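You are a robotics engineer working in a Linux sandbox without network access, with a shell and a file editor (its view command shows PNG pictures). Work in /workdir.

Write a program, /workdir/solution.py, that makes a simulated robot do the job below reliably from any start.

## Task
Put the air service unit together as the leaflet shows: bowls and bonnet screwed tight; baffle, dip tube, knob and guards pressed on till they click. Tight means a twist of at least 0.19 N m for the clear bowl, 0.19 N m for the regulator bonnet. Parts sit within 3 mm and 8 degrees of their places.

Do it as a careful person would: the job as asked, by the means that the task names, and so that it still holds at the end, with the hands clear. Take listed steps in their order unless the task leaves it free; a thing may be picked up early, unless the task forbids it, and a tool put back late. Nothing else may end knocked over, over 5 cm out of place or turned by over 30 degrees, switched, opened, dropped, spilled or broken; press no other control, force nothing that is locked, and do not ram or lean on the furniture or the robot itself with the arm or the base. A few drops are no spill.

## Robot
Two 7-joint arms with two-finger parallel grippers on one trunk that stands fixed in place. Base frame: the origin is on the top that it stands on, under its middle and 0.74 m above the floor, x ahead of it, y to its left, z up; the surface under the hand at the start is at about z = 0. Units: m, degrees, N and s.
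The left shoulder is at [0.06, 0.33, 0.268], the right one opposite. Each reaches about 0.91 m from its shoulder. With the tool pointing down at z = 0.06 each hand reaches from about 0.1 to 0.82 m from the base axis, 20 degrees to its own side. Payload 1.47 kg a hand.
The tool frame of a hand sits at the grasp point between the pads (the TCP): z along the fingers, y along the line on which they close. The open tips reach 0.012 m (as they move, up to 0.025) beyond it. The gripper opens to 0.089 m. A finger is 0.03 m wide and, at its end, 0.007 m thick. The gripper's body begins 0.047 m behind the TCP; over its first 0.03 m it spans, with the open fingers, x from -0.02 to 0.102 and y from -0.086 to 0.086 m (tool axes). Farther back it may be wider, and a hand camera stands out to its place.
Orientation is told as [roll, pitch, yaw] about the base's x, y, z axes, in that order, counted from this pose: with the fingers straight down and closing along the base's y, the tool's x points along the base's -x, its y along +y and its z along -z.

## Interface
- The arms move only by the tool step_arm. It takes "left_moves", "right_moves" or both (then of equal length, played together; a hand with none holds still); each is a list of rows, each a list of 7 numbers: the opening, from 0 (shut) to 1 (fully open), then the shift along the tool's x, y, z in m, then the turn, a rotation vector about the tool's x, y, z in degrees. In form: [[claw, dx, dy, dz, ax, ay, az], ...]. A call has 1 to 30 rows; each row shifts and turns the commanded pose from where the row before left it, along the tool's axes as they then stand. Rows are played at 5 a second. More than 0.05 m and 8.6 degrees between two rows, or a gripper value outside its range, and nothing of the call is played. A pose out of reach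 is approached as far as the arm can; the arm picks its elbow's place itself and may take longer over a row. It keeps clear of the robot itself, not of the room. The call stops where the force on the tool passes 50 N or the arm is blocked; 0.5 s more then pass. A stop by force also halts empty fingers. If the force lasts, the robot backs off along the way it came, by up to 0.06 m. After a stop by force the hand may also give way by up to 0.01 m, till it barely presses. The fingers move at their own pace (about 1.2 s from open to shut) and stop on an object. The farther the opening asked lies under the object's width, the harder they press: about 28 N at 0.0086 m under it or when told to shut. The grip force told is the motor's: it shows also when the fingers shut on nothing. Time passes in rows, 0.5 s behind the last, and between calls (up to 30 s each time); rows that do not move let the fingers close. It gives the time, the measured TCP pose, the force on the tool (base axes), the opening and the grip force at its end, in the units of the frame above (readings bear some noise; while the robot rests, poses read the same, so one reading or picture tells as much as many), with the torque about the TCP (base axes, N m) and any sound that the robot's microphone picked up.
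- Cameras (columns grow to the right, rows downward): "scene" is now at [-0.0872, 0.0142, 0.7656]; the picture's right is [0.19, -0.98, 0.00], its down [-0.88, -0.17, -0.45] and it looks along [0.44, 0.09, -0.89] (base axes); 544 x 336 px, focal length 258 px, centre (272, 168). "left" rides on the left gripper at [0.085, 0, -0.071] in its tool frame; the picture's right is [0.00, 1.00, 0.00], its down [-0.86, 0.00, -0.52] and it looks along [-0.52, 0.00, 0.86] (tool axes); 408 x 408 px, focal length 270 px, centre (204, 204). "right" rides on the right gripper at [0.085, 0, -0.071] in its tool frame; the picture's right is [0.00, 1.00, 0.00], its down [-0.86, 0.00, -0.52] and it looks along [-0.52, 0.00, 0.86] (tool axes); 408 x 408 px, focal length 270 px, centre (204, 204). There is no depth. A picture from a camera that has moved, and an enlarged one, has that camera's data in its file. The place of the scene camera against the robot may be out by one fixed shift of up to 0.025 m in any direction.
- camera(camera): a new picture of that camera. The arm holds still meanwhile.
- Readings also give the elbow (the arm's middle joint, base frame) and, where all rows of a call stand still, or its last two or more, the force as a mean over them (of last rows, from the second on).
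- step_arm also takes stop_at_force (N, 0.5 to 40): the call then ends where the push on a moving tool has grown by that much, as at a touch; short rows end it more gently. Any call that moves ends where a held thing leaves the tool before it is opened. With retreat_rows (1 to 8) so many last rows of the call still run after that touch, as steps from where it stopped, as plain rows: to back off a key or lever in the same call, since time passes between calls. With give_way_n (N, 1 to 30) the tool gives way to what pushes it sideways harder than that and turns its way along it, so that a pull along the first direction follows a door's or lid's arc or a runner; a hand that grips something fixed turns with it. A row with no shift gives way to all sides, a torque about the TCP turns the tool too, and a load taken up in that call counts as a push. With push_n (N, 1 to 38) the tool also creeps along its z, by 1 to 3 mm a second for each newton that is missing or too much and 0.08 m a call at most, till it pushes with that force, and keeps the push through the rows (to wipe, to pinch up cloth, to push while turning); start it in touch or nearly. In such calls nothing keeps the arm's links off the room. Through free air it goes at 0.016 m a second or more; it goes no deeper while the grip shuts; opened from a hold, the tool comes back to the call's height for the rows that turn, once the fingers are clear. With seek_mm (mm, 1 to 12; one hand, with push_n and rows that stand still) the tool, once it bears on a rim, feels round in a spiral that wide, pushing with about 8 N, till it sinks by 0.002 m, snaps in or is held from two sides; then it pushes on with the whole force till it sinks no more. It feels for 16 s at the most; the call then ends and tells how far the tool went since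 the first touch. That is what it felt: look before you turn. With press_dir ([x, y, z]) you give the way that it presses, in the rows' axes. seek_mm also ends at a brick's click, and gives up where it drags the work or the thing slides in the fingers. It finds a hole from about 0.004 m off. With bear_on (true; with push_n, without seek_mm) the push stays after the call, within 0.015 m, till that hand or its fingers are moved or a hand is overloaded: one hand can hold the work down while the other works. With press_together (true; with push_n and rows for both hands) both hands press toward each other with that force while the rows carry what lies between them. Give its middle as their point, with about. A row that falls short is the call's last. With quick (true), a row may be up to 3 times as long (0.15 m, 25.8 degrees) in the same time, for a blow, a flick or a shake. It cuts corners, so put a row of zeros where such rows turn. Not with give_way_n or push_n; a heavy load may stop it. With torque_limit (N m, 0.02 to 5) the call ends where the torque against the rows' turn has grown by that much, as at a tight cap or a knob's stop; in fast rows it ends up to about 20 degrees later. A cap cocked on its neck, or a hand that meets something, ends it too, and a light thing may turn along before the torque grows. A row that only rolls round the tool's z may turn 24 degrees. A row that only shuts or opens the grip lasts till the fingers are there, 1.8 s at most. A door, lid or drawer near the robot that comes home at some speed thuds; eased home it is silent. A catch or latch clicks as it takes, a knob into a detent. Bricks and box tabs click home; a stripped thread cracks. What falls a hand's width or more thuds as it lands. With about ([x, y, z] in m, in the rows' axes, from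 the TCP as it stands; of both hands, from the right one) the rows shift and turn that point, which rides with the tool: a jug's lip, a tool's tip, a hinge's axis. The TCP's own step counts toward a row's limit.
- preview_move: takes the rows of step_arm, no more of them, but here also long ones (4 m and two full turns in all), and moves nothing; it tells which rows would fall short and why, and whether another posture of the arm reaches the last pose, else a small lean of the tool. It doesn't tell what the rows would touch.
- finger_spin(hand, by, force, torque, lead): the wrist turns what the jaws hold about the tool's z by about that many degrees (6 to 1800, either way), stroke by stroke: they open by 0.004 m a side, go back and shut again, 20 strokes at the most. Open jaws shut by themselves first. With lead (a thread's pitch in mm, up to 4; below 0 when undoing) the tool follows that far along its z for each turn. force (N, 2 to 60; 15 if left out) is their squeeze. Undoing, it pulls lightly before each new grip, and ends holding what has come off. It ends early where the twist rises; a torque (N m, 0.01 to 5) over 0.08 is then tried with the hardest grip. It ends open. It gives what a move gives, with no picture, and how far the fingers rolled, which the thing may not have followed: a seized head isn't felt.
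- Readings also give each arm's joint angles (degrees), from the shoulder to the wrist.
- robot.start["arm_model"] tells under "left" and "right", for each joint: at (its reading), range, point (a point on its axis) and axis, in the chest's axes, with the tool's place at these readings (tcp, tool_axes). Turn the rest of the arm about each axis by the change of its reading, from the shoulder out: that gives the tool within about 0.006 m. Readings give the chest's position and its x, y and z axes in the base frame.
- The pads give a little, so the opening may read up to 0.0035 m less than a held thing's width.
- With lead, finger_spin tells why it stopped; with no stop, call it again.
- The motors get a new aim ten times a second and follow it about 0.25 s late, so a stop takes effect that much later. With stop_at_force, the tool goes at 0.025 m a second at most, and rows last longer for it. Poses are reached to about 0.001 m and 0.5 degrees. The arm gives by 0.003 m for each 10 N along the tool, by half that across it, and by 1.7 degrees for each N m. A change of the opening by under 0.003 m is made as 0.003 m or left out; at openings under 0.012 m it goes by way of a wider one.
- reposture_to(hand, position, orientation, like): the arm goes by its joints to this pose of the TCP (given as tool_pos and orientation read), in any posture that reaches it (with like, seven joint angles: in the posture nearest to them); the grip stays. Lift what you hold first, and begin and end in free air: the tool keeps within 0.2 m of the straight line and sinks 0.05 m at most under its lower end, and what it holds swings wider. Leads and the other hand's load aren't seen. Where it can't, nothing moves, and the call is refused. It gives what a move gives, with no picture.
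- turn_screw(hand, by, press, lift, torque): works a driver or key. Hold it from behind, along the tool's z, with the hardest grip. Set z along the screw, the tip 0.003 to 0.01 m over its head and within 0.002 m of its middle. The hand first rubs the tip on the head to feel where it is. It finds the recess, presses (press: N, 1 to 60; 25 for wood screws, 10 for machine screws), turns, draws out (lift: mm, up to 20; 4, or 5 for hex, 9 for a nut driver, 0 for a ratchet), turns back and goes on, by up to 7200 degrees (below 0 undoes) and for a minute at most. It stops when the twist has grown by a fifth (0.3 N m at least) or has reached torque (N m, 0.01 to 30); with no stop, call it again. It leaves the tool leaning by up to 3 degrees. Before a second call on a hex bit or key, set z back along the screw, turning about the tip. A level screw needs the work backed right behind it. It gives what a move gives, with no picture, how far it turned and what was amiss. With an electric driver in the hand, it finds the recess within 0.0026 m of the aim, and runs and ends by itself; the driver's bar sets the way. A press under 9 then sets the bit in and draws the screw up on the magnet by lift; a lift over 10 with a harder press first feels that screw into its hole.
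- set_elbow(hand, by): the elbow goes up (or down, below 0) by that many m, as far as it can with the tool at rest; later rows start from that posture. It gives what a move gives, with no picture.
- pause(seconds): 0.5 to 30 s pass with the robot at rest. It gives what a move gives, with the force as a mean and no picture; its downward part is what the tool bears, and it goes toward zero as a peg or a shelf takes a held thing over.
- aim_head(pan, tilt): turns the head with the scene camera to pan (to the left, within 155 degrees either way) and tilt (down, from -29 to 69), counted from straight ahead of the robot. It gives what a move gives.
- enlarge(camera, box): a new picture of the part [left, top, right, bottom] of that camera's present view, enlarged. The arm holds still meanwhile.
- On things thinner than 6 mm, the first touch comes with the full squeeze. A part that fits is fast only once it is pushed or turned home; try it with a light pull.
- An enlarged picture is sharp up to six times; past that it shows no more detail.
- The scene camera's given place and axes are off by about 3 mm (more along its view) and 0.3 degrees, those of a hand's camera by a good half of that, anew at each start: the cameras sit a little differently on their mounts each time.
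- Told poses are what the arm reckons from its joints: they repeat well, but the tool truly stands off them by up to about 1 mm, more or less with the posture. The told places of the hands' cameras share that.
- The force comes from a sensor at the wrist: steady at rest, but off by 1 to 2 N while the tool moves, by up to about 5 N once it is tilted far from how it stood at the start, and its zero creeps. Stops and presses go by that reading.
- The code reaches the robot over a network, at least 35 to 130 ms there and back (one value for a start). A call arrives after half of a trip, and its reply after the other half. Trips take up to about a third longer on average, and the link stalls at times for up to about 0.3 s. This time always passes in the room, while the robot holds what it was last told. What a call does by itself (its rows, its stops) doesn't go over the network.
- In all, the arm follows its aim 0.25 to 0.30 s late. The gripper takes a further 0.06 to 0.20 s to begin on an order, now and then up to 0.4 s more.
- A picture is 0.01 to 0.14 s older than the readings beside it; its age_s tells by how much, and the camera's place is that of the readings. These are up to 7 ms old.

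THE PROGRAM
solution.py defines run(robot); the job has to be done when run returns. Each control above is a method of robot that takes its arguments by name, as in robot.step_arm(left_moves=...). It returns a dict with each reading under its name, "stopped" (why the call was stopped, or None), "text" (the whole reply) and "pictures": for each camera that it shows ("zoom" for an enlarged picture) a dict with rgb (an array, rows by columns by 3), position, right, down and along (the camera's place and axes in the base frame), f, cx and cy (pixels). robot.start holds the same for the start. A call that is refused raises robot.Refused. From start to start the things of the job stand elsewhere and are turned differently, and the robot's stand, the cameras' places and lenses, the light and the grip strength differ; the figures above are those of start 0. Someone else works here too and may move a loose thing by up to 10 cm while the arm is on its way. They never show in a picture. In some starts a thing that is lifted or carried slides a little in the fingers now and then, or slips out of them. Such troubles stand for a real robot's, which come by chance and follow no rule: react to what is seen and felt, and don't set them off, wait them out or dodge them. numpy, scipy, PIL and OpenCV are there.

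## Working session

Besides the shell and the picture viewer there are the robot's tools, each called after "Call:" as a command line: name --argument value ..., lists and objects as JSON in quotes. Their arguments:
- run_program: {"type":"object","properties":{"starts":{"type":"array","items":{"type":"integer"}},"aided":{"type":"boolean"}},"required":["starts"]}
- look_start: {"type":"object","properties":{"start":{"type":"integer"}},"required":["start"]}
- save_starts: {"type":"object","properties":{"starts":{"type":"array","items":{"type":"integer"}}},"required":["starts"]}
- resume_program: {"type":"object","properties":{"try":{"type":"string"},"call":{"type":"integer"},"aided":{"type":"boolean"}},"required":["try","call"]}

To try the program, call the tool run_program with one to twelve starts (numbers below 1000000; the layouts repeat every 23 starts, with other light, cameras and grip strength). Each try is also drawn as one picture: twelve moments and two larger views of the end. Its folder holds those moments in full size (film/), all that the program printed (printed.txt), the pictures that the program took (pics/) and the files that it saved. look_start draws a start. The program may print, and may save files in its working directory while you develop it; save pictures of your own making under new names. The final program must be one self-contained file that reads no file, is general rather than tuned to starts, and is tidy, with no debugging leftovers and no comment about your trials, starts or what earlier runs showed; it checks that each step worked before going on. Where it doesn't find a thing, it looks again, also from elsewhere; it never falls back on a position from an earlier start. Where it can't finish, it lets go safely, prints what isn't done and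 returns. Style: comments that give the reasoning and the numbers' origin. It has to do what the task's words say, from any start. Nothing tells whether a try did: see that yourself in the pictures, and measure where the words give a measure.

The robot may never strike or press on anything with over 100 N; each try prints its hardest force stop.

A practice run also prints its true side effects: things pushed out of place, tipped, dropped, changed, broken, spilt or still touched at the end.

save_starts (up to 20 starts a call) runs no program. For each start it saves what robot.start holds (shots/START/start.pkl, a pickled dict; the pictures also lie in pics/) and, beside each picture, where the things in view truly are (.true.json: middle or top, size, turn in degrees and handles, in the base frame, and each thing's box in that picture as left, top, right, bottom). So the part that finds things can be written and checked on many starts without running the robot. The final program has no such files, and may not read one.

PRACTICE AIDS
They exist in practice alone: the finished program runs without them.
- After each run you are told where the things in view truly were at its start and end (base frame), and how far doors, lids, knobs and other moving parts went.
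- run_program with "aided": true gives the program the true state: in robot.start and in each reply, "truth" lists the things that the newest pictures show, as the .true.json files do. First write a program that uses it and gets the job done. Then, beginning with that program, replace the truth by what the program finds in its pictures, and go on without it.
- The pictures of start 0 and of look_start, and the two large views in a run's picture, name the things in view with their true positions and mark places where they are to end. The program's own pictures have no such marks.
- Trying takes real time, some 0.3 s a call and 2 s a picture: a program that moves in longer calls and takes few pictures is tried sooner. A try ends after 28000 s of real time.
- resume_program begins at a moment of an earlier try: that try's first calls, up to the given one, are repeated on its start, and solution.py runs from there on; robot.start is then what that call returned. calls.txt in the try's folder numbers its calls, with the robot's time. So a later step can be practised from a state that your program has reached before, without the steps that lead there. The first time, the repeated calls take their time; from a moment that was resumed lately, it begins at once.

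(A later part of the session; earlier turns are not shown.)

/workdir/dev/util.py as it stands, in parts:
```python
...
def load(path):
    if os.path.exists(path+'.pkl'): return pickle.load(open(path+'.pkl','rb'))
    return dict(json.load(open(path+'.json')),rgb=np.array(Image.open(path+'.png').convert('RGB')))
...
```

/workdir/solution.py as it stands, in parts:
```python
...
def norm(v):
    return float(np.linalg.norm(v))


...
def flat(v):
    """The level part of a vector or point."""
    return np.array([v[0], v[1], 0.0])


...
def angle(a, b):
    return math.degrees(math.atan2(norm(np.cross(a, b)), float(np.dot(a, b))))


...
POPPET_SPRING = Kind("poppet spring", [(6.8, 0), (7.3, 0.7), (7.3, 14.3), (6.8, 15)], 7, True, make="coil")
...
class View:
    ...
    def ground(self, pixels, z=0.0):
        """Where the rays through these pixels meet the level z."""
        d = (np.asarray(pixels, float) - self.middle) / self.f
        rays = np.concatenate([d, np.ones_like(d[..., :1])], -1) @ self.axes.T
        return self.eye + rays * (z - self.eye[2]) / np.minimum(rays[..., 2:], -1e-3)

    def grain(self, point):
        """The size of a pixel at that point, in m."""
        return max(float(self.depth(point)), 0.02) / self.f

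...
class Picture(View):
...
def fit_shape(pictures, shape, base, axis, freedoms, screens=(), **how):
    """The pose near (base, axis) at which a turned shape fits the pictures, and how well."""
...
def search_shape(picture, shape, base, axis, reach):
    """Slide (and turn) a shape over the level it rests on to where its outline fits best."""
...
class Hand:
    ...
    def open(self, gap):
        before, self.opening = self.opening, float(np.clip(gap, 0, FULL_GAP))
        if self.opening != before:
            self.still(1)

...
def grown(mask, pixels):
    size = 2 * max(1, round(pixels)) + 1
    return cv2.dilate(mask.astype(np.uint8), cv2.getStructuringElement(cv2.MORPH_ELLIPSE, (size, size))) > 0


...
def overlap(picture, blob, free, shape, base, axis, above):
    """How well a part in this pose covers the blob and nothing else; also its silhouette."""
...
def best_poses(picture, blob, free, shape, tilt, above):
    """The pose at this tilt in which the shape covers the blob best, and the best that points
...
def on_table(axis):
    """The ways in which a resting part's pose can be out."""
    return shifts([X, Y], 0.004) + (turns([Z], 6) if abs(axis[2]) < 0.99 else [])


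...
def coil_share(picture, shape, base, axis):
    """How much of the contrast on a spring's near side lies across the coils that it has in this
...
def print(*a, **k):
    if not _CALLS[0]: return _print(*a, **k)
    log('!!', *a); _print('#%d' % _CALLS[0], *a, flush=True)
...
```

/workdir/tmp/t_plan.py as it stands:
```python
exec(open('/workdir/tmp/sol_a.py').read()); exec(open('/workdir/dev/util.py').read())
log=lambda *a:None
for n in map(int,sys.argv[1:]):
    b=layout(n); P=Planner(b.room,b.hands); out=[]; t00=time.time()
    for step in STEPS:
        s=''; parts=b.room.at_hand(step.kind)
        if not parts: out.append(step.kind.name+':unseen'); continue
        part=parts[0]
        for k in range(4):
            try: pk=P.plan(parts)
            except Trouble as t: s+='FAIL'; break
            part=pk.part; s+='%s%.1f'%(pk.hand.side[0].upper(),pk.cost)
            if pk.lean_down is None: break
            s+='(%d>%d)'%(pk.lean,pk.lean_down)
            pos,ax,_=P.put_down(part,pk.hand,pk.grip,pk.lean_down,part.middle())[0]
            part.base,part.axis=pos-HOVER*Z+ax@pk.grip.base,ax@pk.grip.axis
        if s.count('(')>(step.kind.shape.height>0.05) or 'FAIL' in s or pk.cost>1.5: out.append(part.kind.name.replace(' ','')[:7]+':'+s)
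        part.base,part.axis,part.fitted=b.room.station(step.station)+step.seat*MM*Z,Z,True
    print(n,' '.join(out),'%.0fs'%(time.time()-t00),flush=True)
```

```bash
cd /workdir && grep -n "poppet spring\|swept\|!!" runs/032_start34/log.txt | cut -c1-330 | sed -n 1,70p
```

```text
16:#78 identify [0.0482, -0.2499, 0.01] 0.0131 0.0000 0.8769 poppet spring [0.0473, -0.2504, 0.0] [0.0, 0.0, 1.0]
83:#221 !! dip tube: the dip tube slipped out of the fingers
113:#281 plan poppet spring left 2.3417 0 None [-30.3, 2.58, 29.42] 0 0 [0.0, 0.0233, 0.0869] [0.12, 0.0, 0.0] [54.61, 16.58, 35.0, 131.29, -57.56, 8.77, -38.8] [64.15, -8.36, -50.0, 83.76, -6.53, 101.57, 13.13]
114:#289 second look [0.0473, -0.2504, 0.0075] 0.0105 0.2314 0.9222 poppet spring [0.0449, -0.2495, 0.0] [0.0, 0.0, 1.0]
115:#290 measure poppet spring [-2.61, 1.19, 0.0] 0.0000 0.8135 [44.66, -249.2, 0.0]
116:#292 measure poppet spring [0.5629, -0.5153, 0.0] 0.0000 0.0000 [45.23, -249.72, 0.0]
117:#293 !! poppet spring: things are not where they seemed to be
118:#303 identify [0.047, -0.2508, 0.01] 0.0130 0.0000 0.9173 poppet spring [0.0467, -0.2501, 0.0] [0.0, 0.0, 1.0]
119:#303 plan poppet spring left 2.2018 0 None [-30.3, 2.58, 29.42] 0 0 [0.0, 0.0233, 0.0869] [0.12, 0.0, 0.0] [54.68, 16.54, 35.0, 131.33, -57.63, 8.78, -38.66] [-139.42, 5.9, 150.0, 83.83, -3.0, 101.26, 10.12]
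120:#310 second look [0.0467, -0.2501, 0.0075] 0.0105 0.2222 0.9092 poppet spring [0.0452, -0.2495, 0.0] [0.0, 0.0, 1.0]
121:#311 measure poppet spring [-1.66, 0.63, 0.0] 0.0000 0.7713 [45.02, -249.46, 0.0]
122:#313 measure poppet spring [1.97, 1.21, 0.0] 0.0000 0.6250 [46.99, -248.26, 0.0]
124:#315 swept poppet spring [0.12, 0.0, 0.0] [0.0165, -0.2355, 0.0287] [-0.1, 0.4, -0.3]
125:#325 identify [0.0468, -0.2505, 0.01] 0.0124 0.0000 0.9195 poppet spring [0.0463, -0.25, 0.0] [0.0, 0.0, 1.0]
126:#325 plan poppet spring left 2.1305 0 None [-30.3, 2.58, 29.42] 0 0 [0.0, 0.0233, 0.0869] [0.12, 0.0, 0.0] [54.73, 16.52, 35.0, 131.33, -57.68, 8.8, -38.57] [-139.42, 5.9, 150.0, 83.83, -3.0, 101.26, 10.12]
127:#332 second look [0.0463, -0.25, 0.0075] 0.0105 0.2357 0.9059 poppet spring [0.0453, -0.2493, 0.0] [0.0, 0.0, 1.0]
128:#333 measure poppet spring [-1.02, 0.69, 0.0] 0.0000 0.7396 [45.24, -249.32, 0.0]
129:#335 measure poppet spring [0.4966, -0.4866, 0.0] 0.0000 0.9167 [45.74, -249.8, 0.0]
132:#337 swept poppet spring [0.12, 0.0, 0.0] [0.0162, -0.2358, 0.0324] [1.0, 0.3, -0.3]
133:#348 identify [0.047, -0.2502, 0.01] 0.0123 0.0000 0.9161 poppet spring [0.0468, -0.2503, 0.0] [0.0, 0.0, 1.0]
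134:#348 plan poppet spring left 2.2590 0 None [-30.3, 2.58, 29.42] 0 0 [0.0, 0.0233, 0.0869] [0.12, 0.0, 0.0] [54.67, 16.57, 35.0, 131.29, -57.62, 8.8, -38.69] [64.15, -8.36, -50.0, 83.76, -6.53, 101.57, 13.13]
135:#354 second look [0.0468, -0.2503, 0.0075] 0.0105 0.2620 0.8921 poppet spring [0.0446, -0.2493, -0.0] [0.0, 0.0, 1.0]
136:#355 measure poppet spring [-2.25, 1.06, 0.0] 0.0000 0.7969 [44.54, -249.26, 0.0]
137:#357 measure poppet spring [0.911, 0.0476, 0.0] 0.0000 0.0000 [45.45, -249.21, 0.0]
138:#358 !! poppet spring: things are not where they seemed to be
139:#366 identify [0.047, -0.2509, 0.01] 0.0130 0.0000 0.8984 poppet spring [0.047, -0.2504, -0.0] [0.0, 0.0, 1.0]
140:#366 plan poppet spring left 2.2984 0 None [-30.3, 2.58, 29.42] 0 0 [0.0, 0.0233, 0.0869] [0.12, 0.0, 0.0] [54.65, 16.58, 35.0, 131.28, -57.6, 8.79, -38.74] [64.15, -8.36, -50.0, 83.76, -6.53, 101.57, 13.13]
141:#371 second look [0.047, -0.2504, 0.0075] 0.0105 0.2156 0.9154 poppet spring [0.0456, -0.2496, 0.0] [0.0, 0.0, 1.0]
142:#372 measure poppet spring [-2.04, 1.0, 0.0] 0.0000 0.7358 [44.94, -249.4, -0.0]
143:#374 measure poppet spring [1.18, 0.4, 0.0] 0.0000 0.9000 [46.12, -249.01, -0.0]
145:#376 swept poppet spring [0.12, 0.0, 0.0] [0.0158, -0.2361, 0.0291] [0.6, 0.3, -0.5]
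146:#385 identify [0.0478, -0.2502, 0.01] 0.0123 0.0000 0.9148 poppet spring [0.047, -0.2501, 0.0] [0.0, 0.0, 1.0]
147:#385 plan poppet spring left 2.2508 0 None [-30.3, 2.58, 29.42] 0 0 [0.0, 0.0233, 0.0869] [0.12, 0.0, 0.0] [54.63, 16.54, 35.0, 131.34, -57.59, 8.76, -38.74] [64.15, -8.36, -50.0, 83.76, -6.53, 101.57, 13.13]
148:#391 second look [0.047, -0.2501, 0.0075] 0.0105 0.2846 0.9069 poppet spring [0.0451, -0.2494, 0.0] [0.0, 0.0, 1.0]
149:#392 measure poppet spring [-1.98, 0.51, -0.0] 0.0000 0.8670 [45.05, -249.61, 0.0]
150:#394 measure poppet spring [0.2145, 0.2225, 0.0] 0.0000 0.9583 [45.26, -249.39, 0.0]
153:#396 swept poppet spring [0.12, 0.0, 0.0] [0.0146, -0.2364, 0.0316] [0.0, 0.1, 0.0]
154:#404 identify [0.0472, -0.2503, 0.01] 0.0126 0.0000 0.9185 poppet spring [0.0468, -0.2504, 0.0] [0.0, 0.0, 1.0]
155:#404 plan poppet spring left 2.2830 0 None [-30.3, 2.58, 29.42] 0 0 [0.0, 0.0233, 0.0869] [0.12, 0.0, 0.0] [54.67, 16.59, 35.0, 131.27, -57.61, 8.8, -38.71] [64.15, -8.36, -50.0, 83.76, -6.53, 101.57, 13.13]
156:#410 second look [0.0468, -0.2504, 0.0075] 0.0105 0.2170 0.9012 poppet spring [0.0451, -0.2492, -0.0] [0.0, 0.0, 1.0]
157:#411 measure poppet spring [-1.79, 1.17, 0.0] 0.0000 0.7853 [45.06, -249.24, 0.0]
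158:#413 measure poppet spring [0.8693, 0.2092, 0.0] 0.0000 1.0000 [45.93, -249.03, 0.0]
160:#415 swept poppet spring [0.12, 0.0, 0.0] [0.0152, -0.2359, 0.0298] [0.4, 0.1, -0.4]
161:#424 identify [0.0476, -0.2511, 0.01] 0.0130 0.0000 0.9048 poppet spring [0.0468, -0.2503, -0.0] [0.0, 0.0, 1.0]
162:#424 plan poppet spring left 2.2525 0 None [-30.3, 2.58, 29.42] 0 0 [0.0, 0.0233, 0.0869] [0.12, 0.0, 0.0] [54.67, 16.57, 35.0, 131.29, -57.62, 8.79, -38.69] [64.15, -8.36, -50.0, 83.76, -6.53, 101.57, 13.13]
163:#430 second look [0.0468, -0.2503, 0.0075] 0.0105 0.2711 0.9263 poppet spring [0.0456, -0.2493, 0.0] [0.0, 0.0, 1.0]
164:#431 measure poppet spring [-1.35, 1.13, -0.0] 0.0000 0.8601 [45.44, -249.16, -0.0]
165:#433 measure poppet spring [0.3759, 0.1865, -0.0] 0.0000 0.8000 [45.81, -248.97, -0.0]
167:#435 swept poppet spring [0.12, 0.0, 0.0] [0.0161, -0.236, 0.0292] [0.5, 0.3, -0.2]
168:#444 identify [0.0474, -0.2507, 0.01] 0.0133 0.0000 0.9230 poppet spring [0.047, -0.2508, 0.0] [0.0, 0.0, 1.0]
169:#444 plan poppet spring left 2.3786 0 None [-30.3, 2.58, 29.42] 0 0 [0.0, 0.0233, 0.0869] [0.12, 0.0, 0.0] [54.66, 16.65, 35.0, 131.21, -57.59, 8.83, -38.77] [64.15, -8.36, -50.0, 83.76, -6.53, 101.57, 13.13]
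170:#450 second look [0.047, -0.2508, 0.0075] 0.0105 0.2845 0.9064 poppet spring [0.0445, -0.2495, 0.0] [0.0, 0.0, 1.0]
171:#451 measure poppet spring [-3.06, 1.25, 0.0] 0.0000 0.8490 [43.99, -249.51, 0.0]
172:#453 measure poppet spring [1.11, -0.09, 0.0] 0.0000 0.0000 [45.11, -249.6, 0.0]
173:#454 !! poppet spring: things are not where they seemed to be
174:#462 identify [0.0405, -0.2548, 0.01] 0.0347 0.0000 0.8637 poppet spring [0.0479, -0.2503, 0.0] [0.0, 0.0, 1.0]
175:#462 plan poppet spring left 2.3898 0 None [-30.3, 2.58, 29.42] 0 0 [0.0, 0.0233, 0.0869] [0.12, 0.0, 0.0] [54.53, 16.56, 35.0, 131.34, -57.49, 8.72, -38.93] [64.15, -8.36, -50.0, 83.76, -6.53, 101.57, 13.13]
176:#468 second look [0.0479, -0.2503, 0.0075] 0.0105 0.2148 0.9183 poppet spring [0.045, -0.2491, 0.0] [0.0, 0.0, 1.0]
177:#469 measure poppet spring [-2.82, 1.24, 0.0] 0.0000 0.8482 [45.04, -249.05, 0.0]
178:#471 measure poppet spring [0.4139, -0.54, 0.0] 0.0000 0.0000 [45.45, -249.59, 0.0]
179:#472 !! poppet spring: things are not where they seemed to be
180:#480 identify [0.0467, -0.2504, 0.01] 0.0125 0.0000 0.9068 poppet spring [0.0469, -0.2502, -0.0] [0.0, 0.0, 1.0]
181:#480 plan poppet spring left 2.2472 0 None [-30.3, 2.58, 29.42] 0 0 [0.0, 0.0233, 0.0869] [0.12, 0.0, 0.0] [54.66, 16.55, 35.0, 131.32, -57.61, 8.78, -38.71] [64.15, -8.36, -50.0, 83.76, -6.53, 101.57, 13.13]
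182:#486 second look [0.0469, -0.2502, 0.0075] 0.0105 0.2484 0.9220 poppet spring [0.0447, -0.2494, 0.0] [0.0, 0.0, 1.0]
183:#487 measure poppet spring [-2.23, 0.76, 0.0] 0.0000 0.8705 [44.65, -249.44, -0.0]
184:#489 measure poppet spring [0.7046, -0.504, 0.0] 0.0000 0.0000 [45.35, -249.94, -0.0]
185:#490 !! poppet spring: things are not where they seemed to be
186:#498 identify [0.0473, -0.2502, 0.01] 0.0128 0.0000 0.8639 poppet spring [0.0476, -0.2501, 0.0] [0.0, 0.0, 1.0]
187:#498 plan poppet spring left 2.3115 0 None [-30.3, 2.58, 29.42] 0 0 [0.0, 0.0233, 0.0869] [0.12, 0.0, 0.0] [54.56, 16.52, 35.0, 131.37, -57.52, 8.71, -38.86] [64.15, -8.36, -50.0, 83.76, -6.53, 101.57, 13.13]
188:#504 second look [0.0476, -0.2501, 0.0075] 0.0105 0.2259 0.9353 poppet spring [0.0453, -0.2496, 0.0] [0.0, 0.0, 1.0]
```

```bash
cd /workdir && grep -n "poppet spring\|swept\|!!" runs/030_start11/log.txt | cut -c1-330 | sed -n 1,30p; cat dev/t_state.py; cat dev/t_plan.py; ls runs/032_start34 | head -80 | tr '\n' ' '
```

```text
16:#75 identify [0.0482, -0.2505, 0.01] 0.0151 0.0000 0.8888 poppet spring [0.0487, -0.2504, 0.0] [0.0, 0.0, 1.0]
114:#280 plan poppet spring right 2.4582 0 None [30.3, -4.49, 29.45] 0 0 [0.0, 0.0344, 0.0831] [0.12, 0.0, 0.0] [97.99, -12.17, 0.0, 155.89, 5.71, 81.05, 94.78] [-21.4, -28.1, -0.5, 115.0, -0.1, 92.9, -21.7]
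115:#285 second look [0.0487, -0.2504, 0.0075] 0.0105 0.2571 0.8881 poppet spring [0.0472, -0.2501, 0.0] [0.0, 0.0, 1.0]
116:#286 measure poppet spring [-1.61, 0.24, 0.0] 0.0000 0.7476 [47.14, -250.2, 0.0]
117:#288 measure poppet spring [-0.428, 0.8524, 0.0] 0.0000 0.7406 [46.71, -249.35, 0.0]
118:#290 swept poppet spring [0.12, 0.0, 0.0] [0.1369, -0.2313, 0.0243] [0.2, -0.8, 1.0]
119:#295 identify [0.1604, -0.2512, 0.01] 0.0126 0.0000 0.9100 poppet spring [0.1602, -0.2514, 0.0] [0.0, 0.0, 1.0]
120:#295 plan poppet spring left 1.3922 -30 -30 [15.25, 0.0, 27.23] 14.6000 28.6000 [0.0, 0.0, 0.09] None [73.6, 22.65, 0.0, 111.02, 43.59, 39.54, 85.91] [11.5, -30.8, 0.6, 116.9, 0.5, 93.8, 12.2]
121:#301 second look [0.1602, -0.2514, 0.0075] 0.0105 0.0000 0.8575 poppet spring [0.1605, -0.2493, 0.0] [0.0, 0.0, 1.0]
122:#302 measure poppet spring [0.03, 2.4, 0.0] 0.0000 0.5980 [160.19, -249.03, 0.0]
123:#304 measure poppet spring [0.5801, 0.4101, 0.0] 0.0000 0.5516 [160.77, -248.62, 0.0]
124:#306 gripped poppet spring 14.7000 14.6000 22.1 [0.6394, 0.3324, 0.3922] [0.5, 0.1, -0.5]
125:#309 in hand poppet spring 3390 0.9371 0.7534 0.0000 14.7000 TRUE [-3.7, 1.1, 1.0] tilt 0/0
126:#312 in hand poppet spring 3390 0.9289 0.7798 -0.1086 14.7000 TRUE [-2.2, 1.1, 1.3] tilt 0/0
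128:#314 put down poppet spring [0.6285, -0.1081, 0.3461] [-0.1, 0.4, 0.0] TRUE [-2.2, 0.8, 1.2] tilt 0/0
129:#316 plan poppet spring left 0.0513 0 None [0.0, 0.0, 32.67] 14.6000 28.6000 [0.0, 0.0, 0.09] None [74.42, 9.41, 0.0, 123.96, -0.0, 46.62, 74.43] [11.5, -30.8, 0.6, 116.9, 0.5, 93.8, 12.2]
130:#319 second look [0.1885, -0.1302, 0.0075] 0.0105 0.0000 0.9433 poppet spring [0.1866, -0.1299, 0.0] [0.0, 0.0, 1.0]
131:#320 measure poppet spring [-1.96, 0.36, -0.0] 0.0000 0.8995 [186.53, -129.88, -0.0]
132:#322 measure poppet spring [-0.0809, -0.4222, 0.0] 0.0000 0.8028 [186.45, -130.31, -0.0]
133:#324 gripped poppet spring 14.7000 14.6000 22.2 [-0.5508, -0.7932, -0.0737] [0.0, 0.7, -0.1]
134:#327 in hand poppet spring 2948 0.9603 0.8344 0.0000 14.7000 TRUE [-0.8, 1.3, -0.5] tilt 0/0
135:#330 in hand poppet spring 2948 0.9488 0.8266 -0.1174 14.7000 TRUE [-1.6, 0.7, 0.1] tilt 0/0
137:#332 lowered poppet spring [0.08, -0.19, 4.74] [0.0, 0.8, -0.8] [-0.02, -0.01, 0.0]
139:#337 sits poppet spring [0.2018, -0.1935, -0.1253] 0.8235 TRUE [0.43, -2.04] z[56.0, 71.0] tilt 0
328:#728 !! The unit is put together.
# usage: exec'd helper: offline fitter from a saved state with given postures
import sys; sys.path.insert(0,'/workdir')
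exec(open('/workdir/solution.py').read())
log=lambda *a: _print(*[_fmt(x) for x in a]); print=_print
def offline_state(path,start,postures={},gaps={}):
    class R: start={}
    f=load_state(R,path,start)
    for h in f.hands:
        q=postures.get(h.side)
        if q is None:
            p,ax=h.aim; q=h.parked
        else:
            q,good=h.chain.solve(h.aim[0][None],h.aim[1][None],[q]); q=q[0]
        f.link.reply[h.side+'_joint angles']=q
        _,_,tcp,tool=h.chain.forward(q)
        f.link.reply[h.side+'_tool_pos']=tcp[0]; f.link.reply[h.side+'_orientation']=Rotation.from_matrix(tool[0]@TOOL_DOWN).as_euler('xyz',degrees=True)
        f.link.reply[h.side+'_finger_gap']=h.part.grip.gap if h.part else h.opening
    return f
exec(open('/workdir/solution.py').read()); exec(open('/workdir/dev/util.py').read())
log=lambda *a:None
for n in map(int,sys.argv[1:]):
    b=layout(n); P=Planner(b.room,b.hands); out=[]; t00=time.time()
    for step in STEPS:
        s=''; parts=b.room.at_hand(step.kind)
        if not parts: out.append(step.kind.name+':unseen'); continue
        part=parts[0]
        for k in range(4):
            try: pk=P.plan(parts)
            except Trouble as t: s+='FAIL'; break
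            part=pk.part; s+='%s%.1f'%(pk.hand.side[0].upper(),pk.cost)
            if pk.lean_down is None: break
            s+='(%d>%d)'%(pk.lean,pk.lean_down)
            pos,ax,_=P.put_down(part,pk.hand,pk.grip,pk.lean_down,part.middle())[0]
            part.base,part.axis=pos-HOVER*Z+ax@pk.grip.base,ax@pk.grip.axis
        if s.count('(')>(step.kind.shape.height>0.05) or 'FAIL' in s or pk.cost>1.5: out.append(part.kind.name.replace(' ','')[:7]+':'+s)
        part.base,part.axis,part.fitted=b.room.station(step.station)+step.seat*MM*Z,Z,True
    print(n,' '.join(out),'%.0fs'%(time.time()-t00),flush=True)
b061.pkl b062.pkl b063.pkl b064.pkl b065.pkl b066.pkl b069.pkl b071.pkl b072.pkl b073.pkl b074.pkl b077.pkl b078.pkl b081.pkl b088.pkl b090.pkl b093.pkl b097.pkl b1012.pkl b1017.pkl b1032.pkl b1039.pkl b1052.pkl b1058.pkl b115.pkl b137.pkl b157.pkl b179.pkl b208.pkl b227.pkl b232.pkl b254.pkl b289.pkl b303.pkl b310.pkl b325.pkl b332.pkl b348.pkl b354.pkl b366.pkl b371.pkl b385.pkl b391.pkl b404.pkl b410.pkl b424.pkl b430.pkl b444.pkl b450.pkl b462.pkl b468.pkl b480.pkl b486.pkl b498.pkl b504.pkl b519.pkl b526.pkl b538.pkl b544.pkl b557.pkl b563.pkl b577.pkl b583.pkl b598.pkl b604.pkl b619.pkl b626.pkl b638.pkl b643.pkl b656.pkl b662.pkl b677.pkl b684.pkl b700.pkl b705.pkl b719.pkl b725.pkl b738.pkl b746.pkl b757.pkl 
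```

```bash
cd /workdir && cat tmp/cap3.py; echo ------; cat dev/t_rec.py; echo -----; cat tmp/ps.py; echo ----; cat tmp/coil2.py; grep -n "LAID\|FETCHED\|poppet spring" runs/032_start2/log.txt | cut -c1-220 | head -30
```

```text
exec(open('/workdir/solution.py').read()); exec(open('/workdir/dev/util.py').read())
K={k.name:k for k in all_kinds()}; tiles=[]
_fs=fit_shape; SH={}
def fit_shape(*a,**k):
    r=_fs(*a,**k); SH[tuple(r[0])]=r[2]; return r
for f in sys.argv[1:]:
    d=pickle.load(open('/workdir/runs/%s.pkl'%f,'rb')); pic=Picture(d['told']); h,w=d['told']['rgb'].shape[:2]
    blob,free,mat=(np.unpackbits(d[k])[:h*w].reshape(h,w)>0 for k in ('blob','free','mat'))
    gs=recognise(pic,blob,free,mat,list(K.values()),[])
    for m,k,b,a in gs[:2]:
        t='%.2f c%.2f s%.2f %d'%(m,overlap(pic,blob,free,k.shape,b,a,0)[0],SH[tuple(b)],angle(a,Z))
        im=dots(pic,k.shape.outline(b,a,pic.eye,0.0003)[0],im=np.clip(255*(pic.rgb/255)**0.6,0,255).astype(np.uint8)); tiles.append(label(im[60:350,60:350],t))
grid(tiles,4,scale=1.4)
------
# re-run recognise on saved identify blobs and compare with the truth saved with them
exec(open('/workdir/solution.py').read()); exec(open('/workdir/dev/util.py').read())
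K={k.name:k for k in all_kinds()}; good=[]
for pat in sys.argv[1:]:
  for f in sorted(glob.glob('/workdir/runs/%s/b[0-9]*.pkl'%pat)):
    d=pickle.load(open(f,'rb')); pic=Picture(d['told']); h,w=d['told']['rgb'].shape[:2]
    blob,free,mat=(np.unpackbits(d[k])[:h*w].reshape(h,w)>0 for k in ('blob','free','mat'))
    boxes=[]
    for b in d['boxes']: x=Box((0,0,0),(1,1,1)); x.__dict__.update(b); boxes.append(x)
    gs=recognise(pic,blob,free,mat,list(K.values()),boxes); merit,kind,base,axis=gs[0] if gs else (0,None,None,None)
    cut=1-free[grown(blob,2)&~blob].mean()
    tr=d['truth']; tr=(tr['things'] if isinstance(tr,dict) else tr) or []
    ok='?'
    if kind and tr:
        mid=base+axis*kind.shape.height/2; t=min(tr,key=lambda t:norm(np.array(t['centre'])-mid))
        ta=turn(Z,t['yaw'])@turn(Y,t['tilt'])@Z; e=norm(flat(np.array(t['centre'])-mid))*1000
        ok='ok' if TRUE.get(t['name'])==kind.name and e<6 and (abs(angle(axis,Z)-t['tilt'])<15 or kind.reversible and abs(180-angle(axis,Z)-t['tilt'])<15) else 'WRONG %s %.0fmm tilt %s'%(t['name'],e,t['tilt'])
    acc=merit>0.72+0.4*cut
    if kind and kind.make=="cap" and os.environ.get('CAPS'): print(f[-20:-4],ok,[('%.2f'%m,k.name[:6],round(angle(a,Z))) for m,k,b,a in gs[:4]])
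    if ok=='ok' and acc: good.append((round(merit-0.4*cut,2),kind.name))
    else: print(f[-20:-4],kind and kind.name,'%.2f cut %.2f'%(merit,cut),'ACCEPT' if acc else 'reject',ok)
print(len(good),sorted(good)[:12])
-----
exec(open('/workdir/solution.py').read()); exec(open('/workdir/dev/util.py').read())
K={k.name:k for k in all_kinds()}
for f in sorted(glob.glob('/workdir/runs/02[789]*/b[0-9]*.pkl')+glob.glob('/workdir/runs/030*/b[0-9]*.pkl')):
    d=pickle.load(open(f,'rb')); tr=d['truth']; tr=(tr['things'] if isinstance(tr,dict) else tr) or []
    pic=Picture(d['told']); h,w=d['told']['rgb'].shape[:2]
    blob,free,mat=(np.unpackbits(d[k])[:h*w].reshape(h,w)>0 for k in ('blob','free','mat'))
    c=pic.ground(np.argwhere(blob).mean(0)[::-1],0.007)
    ts=[t for t in tr if 'poppet' in t['name'] and norm(np.array(t['centre'])-c)<0.012]
    if not ts: continue
    gs=recognise(pic,blob,free,mat,list(K.values()),[])
    print(f[-20:-4],ts[0]['name'][:7],ts[0]['tilt'],[('%.2f'%m,k.name[-6:],round(angle(a,Z)))+(('c%.2f'%coil_share(pic,k.shape,b,a),) if k.make=='coil' else ()) for m,k,b,a in gs[:2]],'%.2f'%(gs[0][0]-gs[1][0] if len(gs)>1 else 1))
----
exec(open('/workdir/tmp/coil.py').read().split('for f in sys.argv')[0])
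for f in sys.argv[1:]:
    d=pickle.load(open('/workdir/runs/%s.pkl'%f,'rb')); pic=Picture(d['told']); h,w=d['told']['rgb'].shape[:2]
    blob,free,mat=(np.unpackbits(d[k])[:h*w].reshape(h,w)>0 for k in ('blob','free','mat'))
    t=[t for t in (d['truth']['things'] if isinstance(d['truth'],dict) else d['truth']) if 'poppet spring' in t['name']][0]
    k=POPPET_SPRING; g=pic.grain(np.array(t['centre']))
    closed=~grown(~grown(blob,0.003/g),0.003/g)
    out=[]
    for tilt in (0,90):
        c,b,a=best_poses(pic,closed,free,k.shape,tilt,0)[0]
        b,a=search_shape(pic,k.shape,b,a,0.003)
        b,a,share=fit_shape([pic],k.shape,b,a,on_table(a),[],widths=(10,7,5,3,2))
        out.append('| %d: c0 %.2f cover %.2f share %.2f coil %.2f off %s'%(tilt,c,overlap(pic,closed,free,k.shape,b,a,0)[0],share,coils(pic,k.shape,b,a),((b+a*0.0075-t['centre'])*1000).round(1)[:2])+(' dyaw %.0f'%((math.degrees(math.atan2(a[1],a[0]))-t['yaw'])%180-90) if tilt else ''))
    print(f[4:],t['tilt'],*out)
12:#73 identify [0.3444, -0.1945, 0.01] 0.0112 0.0000 0.8763 poppet spring [0.3449, -0.1955, 0.0] [0.0, 0.0, 1.0]
19:#97 LAY poppet spring 0 60 0 60
20:#101 second look [0.3449, -0.1955, 0.0075] 0.0105 0.0000 0.9491 poppet spring [0.3439, -0.1951, 0.0] [0.0, 0.0, 1.0]
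21:#102 measure poppet spring [-0.7791, 0.1969, 0.0] 0.0000 0.8698 [344.14, -195.32, 0.0]
22:#104 measure poppet spring [0.2405, -0.0103, 0.0] 0.0000 0.6995 [344.38, -195.33, 0.0]
23:#106 gripped poppet spring 14.8000 14.6000 22.5 [-0.6515, 0.2978, -0.4737] [0.2, 0.2, 0.2]
24:#109 in hand poppet spring 2940 0.9666 0.8174 0.0000 14.8000 TRUE [-1.4, -0.2, -0.3] tilt 0/0
26:#113 in hand poppet spring 2940 0.9507 0.8042 0.1173 14.8000 TRUE [-0.6, 0.3, 0.7] tilt 60/60
28:#115 put down poppet spring [0.7204, -0.1751, 0.7578] [2.0, -1.6, -0.7] TRUE [-0.2, -0.2, 0.6] tilt 60/60
29:#121 identify [0.5817, -0.3369, 0.01] 0.0091 0.0000 0.7559 poppet spring [0.5834, -0.337, 0.0] [0.0, 0.0, 1.0]
30:#121 !! LAID poppet spring 0 [90.0]
31:#121 plan poppet spring right 0.0541 0 None [0.0, 0.0, 32.67] 14.6000 28.6000 [0.0, 0.0, 0.09] None [-0.8, 17.12, 0.0, 113.36, 0.0, 49.53, 14.21] [-3.4, -32.1, 0.7, 117.9, 0.4, 94.3, -2.7]
32:#125 second look [0.5834, -0.337, 0.0075] 0.0105 0.0000 0.7133 poppet spring [0.5814, -0.3447, 0.0073] [0.1511, 0.9885, 0.0]
33:#126 measure poppet spring [0.3912, 0.4339, 0.0] 0.0000 0.5258 [583.84, -336.57, 0.0]
34:#128 measure poppet spring [-0.4714, 0.1686, 0.0] 0.0000 0.5044 [583.37, -336.4, 0.0]
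35:#130 gripped poppet spring 15.2000 14.6000 22.7 [-0.5674, -0.7025, -0.1737] [0.0, 0.1, 0.7]
36:#133 in hand poppet spring 1064 0.5630 0.4511 0.1106 15.2000 TRUE [-8.4, 0.1, 0.4] tilt 90/0
37:#133 !! FETCHED poppet spring TRUE [-8.4, 0.1, 0.4] tilt 90/0
38:#136 in hand poppet spring 1064 0.5509 0.4622 0.0000 15.2000 TRUE [-7.9, -0.1, -0.7] tilt 90/0
40:#138 put down poppet spring [0.4569, -0.4664, 0.0944] [0.3, 0.1, 0.8] TRUE [-7.8, -0.6, 0.6] tilt 90/0
57:#174 !! FETCHED swirl ring TRUE [-0.2, -0.7, -0.3] tilt 0/0
79:#233 !! LAID diaphragm 0 [0.0]
90:#257 !! LAID diaphragm 0 [0.0]
97:#269 !! FETCHED diaphragm TRUE [-0.1, 1.0, 0.3] tilt 0/0
```

```bash
cd /workdir && cat > tmp/ps2.py <<'EOF'
exec(open('/workdir/solution.py').read()); exec(open('/workdir/dev/util.py').read())
k=POPPET_SPRING
for f in sorted(glob.glob('/workdir/runs/03[012]_start[26]/b[0-9]*.pkl')+glob.glob('/workdir/runs/031_start*/b0[0-9]*.pkl')):
    d=pickle.load(open(f,'rb')); tr=d['truth']; tr=(tr['things'] if isinstance(tr,dict) else tr) or []
    pic=Picture(d['told']); h,w=d['told']['rgb'].shape[:2]
    blob,free,mat=(np.unpackbits(d[k])[:h*w].reshape(h,w)>0 for k in ('blob','free','mat'))
    c=pic.ground(np.argwhere(blob).mean(0)[::-1],0.007)
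    ts=[t for t in tr if 'poppet spring' in t['name'] and norm(np.array(t['centre'])-c)<0.012]
    if not ts: continue
    t=ts[0]; g=pic.grain(c); closed=~grown(~grown(blob,0.003/g),0.003/g); out=[]
    for tilt in (0,90):
        c0,b0,a0=best_poses(pic,closed,free,k.shape,tilt,0)[0]
        b,a=search_shape(pic,k.shape,b0,a0,0.003)
        b,a,share=fit_shape([pic],k.shape,b,a,on_table(a),[],widths=(10,7,5,3,2))
        dy=lambda a:(math.degrees(math.atan2(a[1],a[0]))-t['yaw']+90)%180-90
        e=lambda b,a:norm(flat(b+a*0.0075-t['centre']))*1000
        out.append('| %d: c0 %.2f k0 %.2f e%.1f -> c %.2f s %.2f k %.2f e%.1f'%(tilt,c0,coil_share(pic,k.shape,b0,a0),e(b0,a0),overlap(pic,closed,free,k.shape,b,a,0)[0],share,coil_share(pic,k.shape,b,a),e(b,a))+(' dy %.0f %.0f'%(dy(a0),dy(a)) if tilt and t['tilt'] else ''))
    print(f[-20:-4].split('/')[-2][-11:],f[-8:-4],t['tilt'],'v%.0f'%angle(pic.eye-c,Z),*out)
EOF
python3 tmp/ps2.py
```

```text
030_start2 b072 0 v24 | 0: c0 0.91 k0 0.95 e0.4 -> c 0.79 s 0.94 k 0.94 e1.5 | 90: c0 0.84 k0 0.68 e0.6 -> c 0.77 s 0.80 k 0.60 e1.7
030_start2 b246 0 v28 | 0: c0 0.95 k0 0.96 e1.9 -> c 0.93 s 0.68 k 0.96 e2.2 | 90: c0 0.87 k0 0.77 e1.9 -> c 0.79 s 0.44 k 0.64 e2.7
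030_start2 b267 90 v8 | 0: c0 0.82 k0 0.80 e0.9 -> c 0.77 s 0.69 k 0.81 e1.6 | 90: c0 0.79 k0 0.84 e0.9 -> c 0.83 s 0.70 k 0.87 e0.6 dy 85 -89
030_start2 b272 90 v25 | 0: c0 0.83 k0 0.79 e1.2 -> c 0.81 s 0.45 k 0.77 e1.7 | 90: c0 0.92 k0 0.91 e0.9 -> c 0.92 s 0.60 k 0.90 e1.4 dy -88 -90
030_start2 b284 90 v6 | 0: c0 0.81 k0 0.79 e0.1 -> c 0.75 s 0.64 k 0.80 e1.6 | 90: c0 0.79 k0 0.84 e0.3 -> c 0.83 s 0.79 k 0.88 e0.3 dy 83 -90
030_start2 b289 90 v28 | 0: c0 0.92 k0 0.82 e1.2 -> c 0.81 s 0.49 k 0.84 e2.9 | 90: c0 0.91 k0 0.92 e1.0 -> c 0.93 s 0.67 k 0.92 e1.3 dy -86 -89
030_start2 b309 180 v24 | 0: c0 0.96 k0 0.95 e1.4 -> c 0.91 s 0.53 k 0.95 e0.9 | 90: c0 0.88 k0 0.72 e1.6 -> c 0.79 s 0.40 k 0.67 e1.5 dy 32 35
030_start6 b071 0 v11 | 0: c0 0.92 k0 0.97 e1.1 -> c 0.94 s 0.89 k 0.96 e1.1 | 90: c0 0.80 k0 0.45 e1.1 -> c 0.68 s 0.66 k 0.49 e1.3
030_start6 b250 0 v28 | 0: c0 0.94 k0 0.96 e0.1 -> c 0.94 s 0.90 k 0.95 e0.3 | 90: c0 0.85 k0 0.70 e0.4 -> c 0.81 s 0.61 k 0.59 e1.4
030_start6 b270 90 v7 | 0: c0 0.82 k0 0.79 e1.1 -> c 0.62 s 0.76 k 0.70 e2.6 | 90: c0 0.77 k0 0.87 e1.2 -> c 0.80 s 0.63 k 0.89 e1.4 dy -80 -87
030_start6 b274 90 v25 | 0: c0 0.80 k0 0.82 e0.4 -> c 0.72 s 0.52 k 0.80 e1.8 | 90: c0 0.83 k0 0.89 e0.5 -> c 0.84 s 0.63 k 0.88 e0.8 dy -88 90
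030_start6 b285 90 v6 | 0: c0 0.86 k0 0.80 e0.5 -> c 0.63 s 0.74 k 0.64 e2.3 | 90: c0 0.76 k0 0.85 e0.7 -> c 0.76 s 0.72 k 0.90 e0.6 dy -75 -82
030_start6 b289 90 v25 | 0: c0 0.81 k0 0.79 e1.1 -> c 0.72 s 0.49 k 0.75 e3.0 | 90: c0 0.82 k0 0.89 e0.9 -> c 0.83 s 0.67 k 0.91 e0.8 dy -82 -88
030_start6 b297 90 v15 | 0: c0 0.76 k0 0.80 e0.5 -> c 0.58 s 0.88 k 0.66 e3.6 | 90: c0 0.77 k0 0.88 e0.5 -> c 0.79 s 0.65 k 0.89 e0.2 dy 89 -89
030_start6 b301 90 v26 | 0: c0 0.73 k0 0.76 e1.0 -> c 0.66 s 0.54 k 0.82 e1.8 | 90: c0 0.83 k0 0.82 e1.3 -> c 0.81 s 0.49 k 0.85 e0.1 dy 82 82
031_start1 b080 0 v14 | 0: c0 0.94 k0 0.96 e0.3 -> c 0.96 s 0.83 k 0.96 e0.5 | 90: c0 0.80 k0 0.52 e0.2 -> c 0.72 s 0.69 k 0.46 e2.4
031_start12 b073 0 v17 | 0: c0 0.95 k0 0.95 e0.7 -> c 0.83 s 0.88 k 0.93 e0.8 | 90: c0 0.83 k0 0.55 e0.7 -> c 0.73 s 0.78 k 0.50 e1.8
031_start13 b067 0 v46 | 0: c0 0.89 k0 0.94 e1.0 -> c 0.86 s 0.93 k 0.94 e1.9 | 90: c0 0.90 k0 0.73 e1.1 -> c 0.85 s 0.95 k 0.68 e1.7
031_start2 b072 0 v24 | 0: c0 0.93 k0 0.95 e0.7 -> c 0.79 s 0.93 k 0.95 e2.1 | 90: c0 0.83 k0 0.67 e0.6 -> c 0.77 s 0.74 k 0.61 e2.1
031_start2 b072 0 v24 | 0: c0 0.93 k0 0.95 e0.7 -> c 0.79 s 0.93 k 0.95 e2.1 | 90: c0 0.83 k0 0.67 e0.6 -> c 0.77 s 0.74 k 0.61 e2.1
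031_start2 b253 0 v24 | 0: c0 0.94 k0 0.97 e0.8 -> c 0.95 s 0.92 k 0.97 e1.1 | 90: c0 0.85 k0 0.76 e0.5 -> c 0.78 s 0.71 k 0.68 e2.6
031_start3 b088 0 v7 | 0: c0 0.96 k0 0.98 e1.0 -> c 0.97 s 0.71 k 0.98 e1.0 | 90: c0 0.78 k0 0.46 e1.1 -> c 0.64 s 0.55 k 0.47 e1.6
031_start4 b065 0 v32 | 0: c0 0.91 k0 0.95 e2.0 -> c 0.83 s 0.82 k 0.93 e0.3 | 90: c0 0.86 k0 0.68 e2.0 -> c 0.80 s 0.88 k 0.61 e0.4
031_start6 b071 0 v11 | 0: c0 0.93 k0 0.96 e0.9 -> c 0.95 s 0.88 k 0.96 e1.0 | 90: c0 0.81 k0 0.45 e1.0 -> c 0.70 s 0.65 k 0.45 e1.3
031_start6 b071 0 v11 | 0: c0 0.93 k0 0.96 e0.9 -> c 0.95 s 0.88 k 0.96 e1.0 | 90: c0 0.81 k0 0.45 e1.0 -> c 0.70 s 0.65 k 0.45 e1.3
031_start6 b250 0 v25 | 0: c0 0.94 k0 0.95 e0.2 -> c 0.92 s 0.78 k 0.95 e0.7 | 90: c0 0.85 k0 0.77 e0.4 -> c 0.78 s 0.66 k 0.68 e1.8
031_start7 b088 0 v3 | 0: c0 0.98 k0 0.99 e0.4 -> c 0.89 s 0.75 k 0.99 e0.9 | 90: c0 0.79 k0 0.42 e0.4 -> c 0.61 s 0.63 k 0.48 e2.4
031_start8 b075 0 v23 | 0: c0 0.90 k0 0.96 e1.0 -> c 0.89 s 0.88 k 0.95 e0.5 | 90: c0 0.82 k0 0.64 e1.0 -> c 0.75 s 0.86 k 0.55 e1.5
032_start2 b073 0 v24 | 0: c0 0.93 k0 0.95 e0.3 -> c 0.79 s 0.92 k 0.95 e1.8 | 90: c0 0.84 k0 0.63 e0.3 -> c 0.77 s 0.84 k 0.56 e1.9
032_start2 b101 0 v28 | 0: c0 0.94 k0 0.96 e0.8 -> c 0.95 s 0.90 k 0.96 e1.1 | 90: c0 0.86 k0 0.73 e0.7 -> c 0.83 s 0.65 k 0.63 e1.9
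032_start2 b121 90 v6 | 0: c0 0.80 k0 0.63 e0.8 -> c 0.72 s 0.58 k 0.87 e1.8 | 90: c0 0.77 k0 0.89 e1.0 -> c 0.51 s 0.78 k 0.90 e3.7 dy -88 90
032_start2 b125 90 v25 | 0: c0 0.74 k0 0.76 e0.9 -> c 0.66 s 0.57 k 0.69 e1.7 | 90: c0 0.79 k0 0.86 e1.2 -> c 0.76 s 0.53 k 0.83 e1.5 dy 80 79
032_start6 b072 0 v11 | 0: c0 0.94 k0 0.97 e0.5 -> c 0.95 s 0.88 k 0.97 e0.7 | 90: c0 0.82 k0 0.47 e0.5 -> c 0.69 s 0.60 k 0.48 e2.5
032_start6 b093 0 v28 | 0: c0 0.94 k0 0.95 e0.2 -> c 0.94 s 0.87 k 0.95 e0.3 | 90: c0 0.86 k0 0.69 e0.5 -> c 0.83 s 0.61 k 0.62 e1.0
032_start6 b113 90 v7 | 0: c0 0.80 k0 0.82 e0.8 -> c 0.58 s 0.81 k 0.65 e2.5 | 90: c0 0.78 k0 0.87 e1.0 -> c 0.79 s 0.61 k 0.87 e1.2 dy -84 -87
032_start6 b118 90 v9 | 0: c0 0.83 k0 0.81 e0.8 -> c 0.69 s 0.44 k 0.74 e2.2 | 90: c0 0.81 k0 0.16 e0.8 -> c 0.57 s 0.63 k 0.13 e2.5 dy -1 4
032_start6 b137 0 v25 | 0: c0 0.95 k0 0.96 e0.3 -> c 0.91 s 0.69 k 0.95 e0.5 | 90: c0 0.86 k0 0.74 e0.6 -> c 0.82 s 0.56 k 0.64 e1.1
032_start6 b197 0 v28 | 0: c0 0.97 k0 0.92 e0.3 -> c 0.98 s 0.74 k 0.92 e0.4 | 90: c0 0.89 k0 0.67 e0.1 -> c 0.84 s 0.69 k 0.62 e1.5
032_start6 b217 90 v7 | 0: c0 0.77 k0 0.78 e0.5 -> c 0.67 s 0.60 k 0.67 e1.1 | 90: c0 0.75 k0 0.85 e0.5 -> c 0.77 s 0.52 k 0.90 e1.1 dy -86 87
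032_start6 b222 90 v9 | 0: c0 0.83 k0 0.84 e0.5 -> c 0.80 s 0.52 k 0.86 e0.9 | 90: c0 0.84 k0 0.87 e0.5 -> c 0.86 s 0.61 k 0.87 e0.5 dy -90 -89
032_start6 b241 0 v25 | 0: c0 0.97 k0 0.94 e0.7 -> c 0.91 s 0.83 k 0.92 e0.8 | 90: c0 0.87 k0 0.73 e0.8 -> c 0.80 s 0.55 k 0.59 e1.5
```

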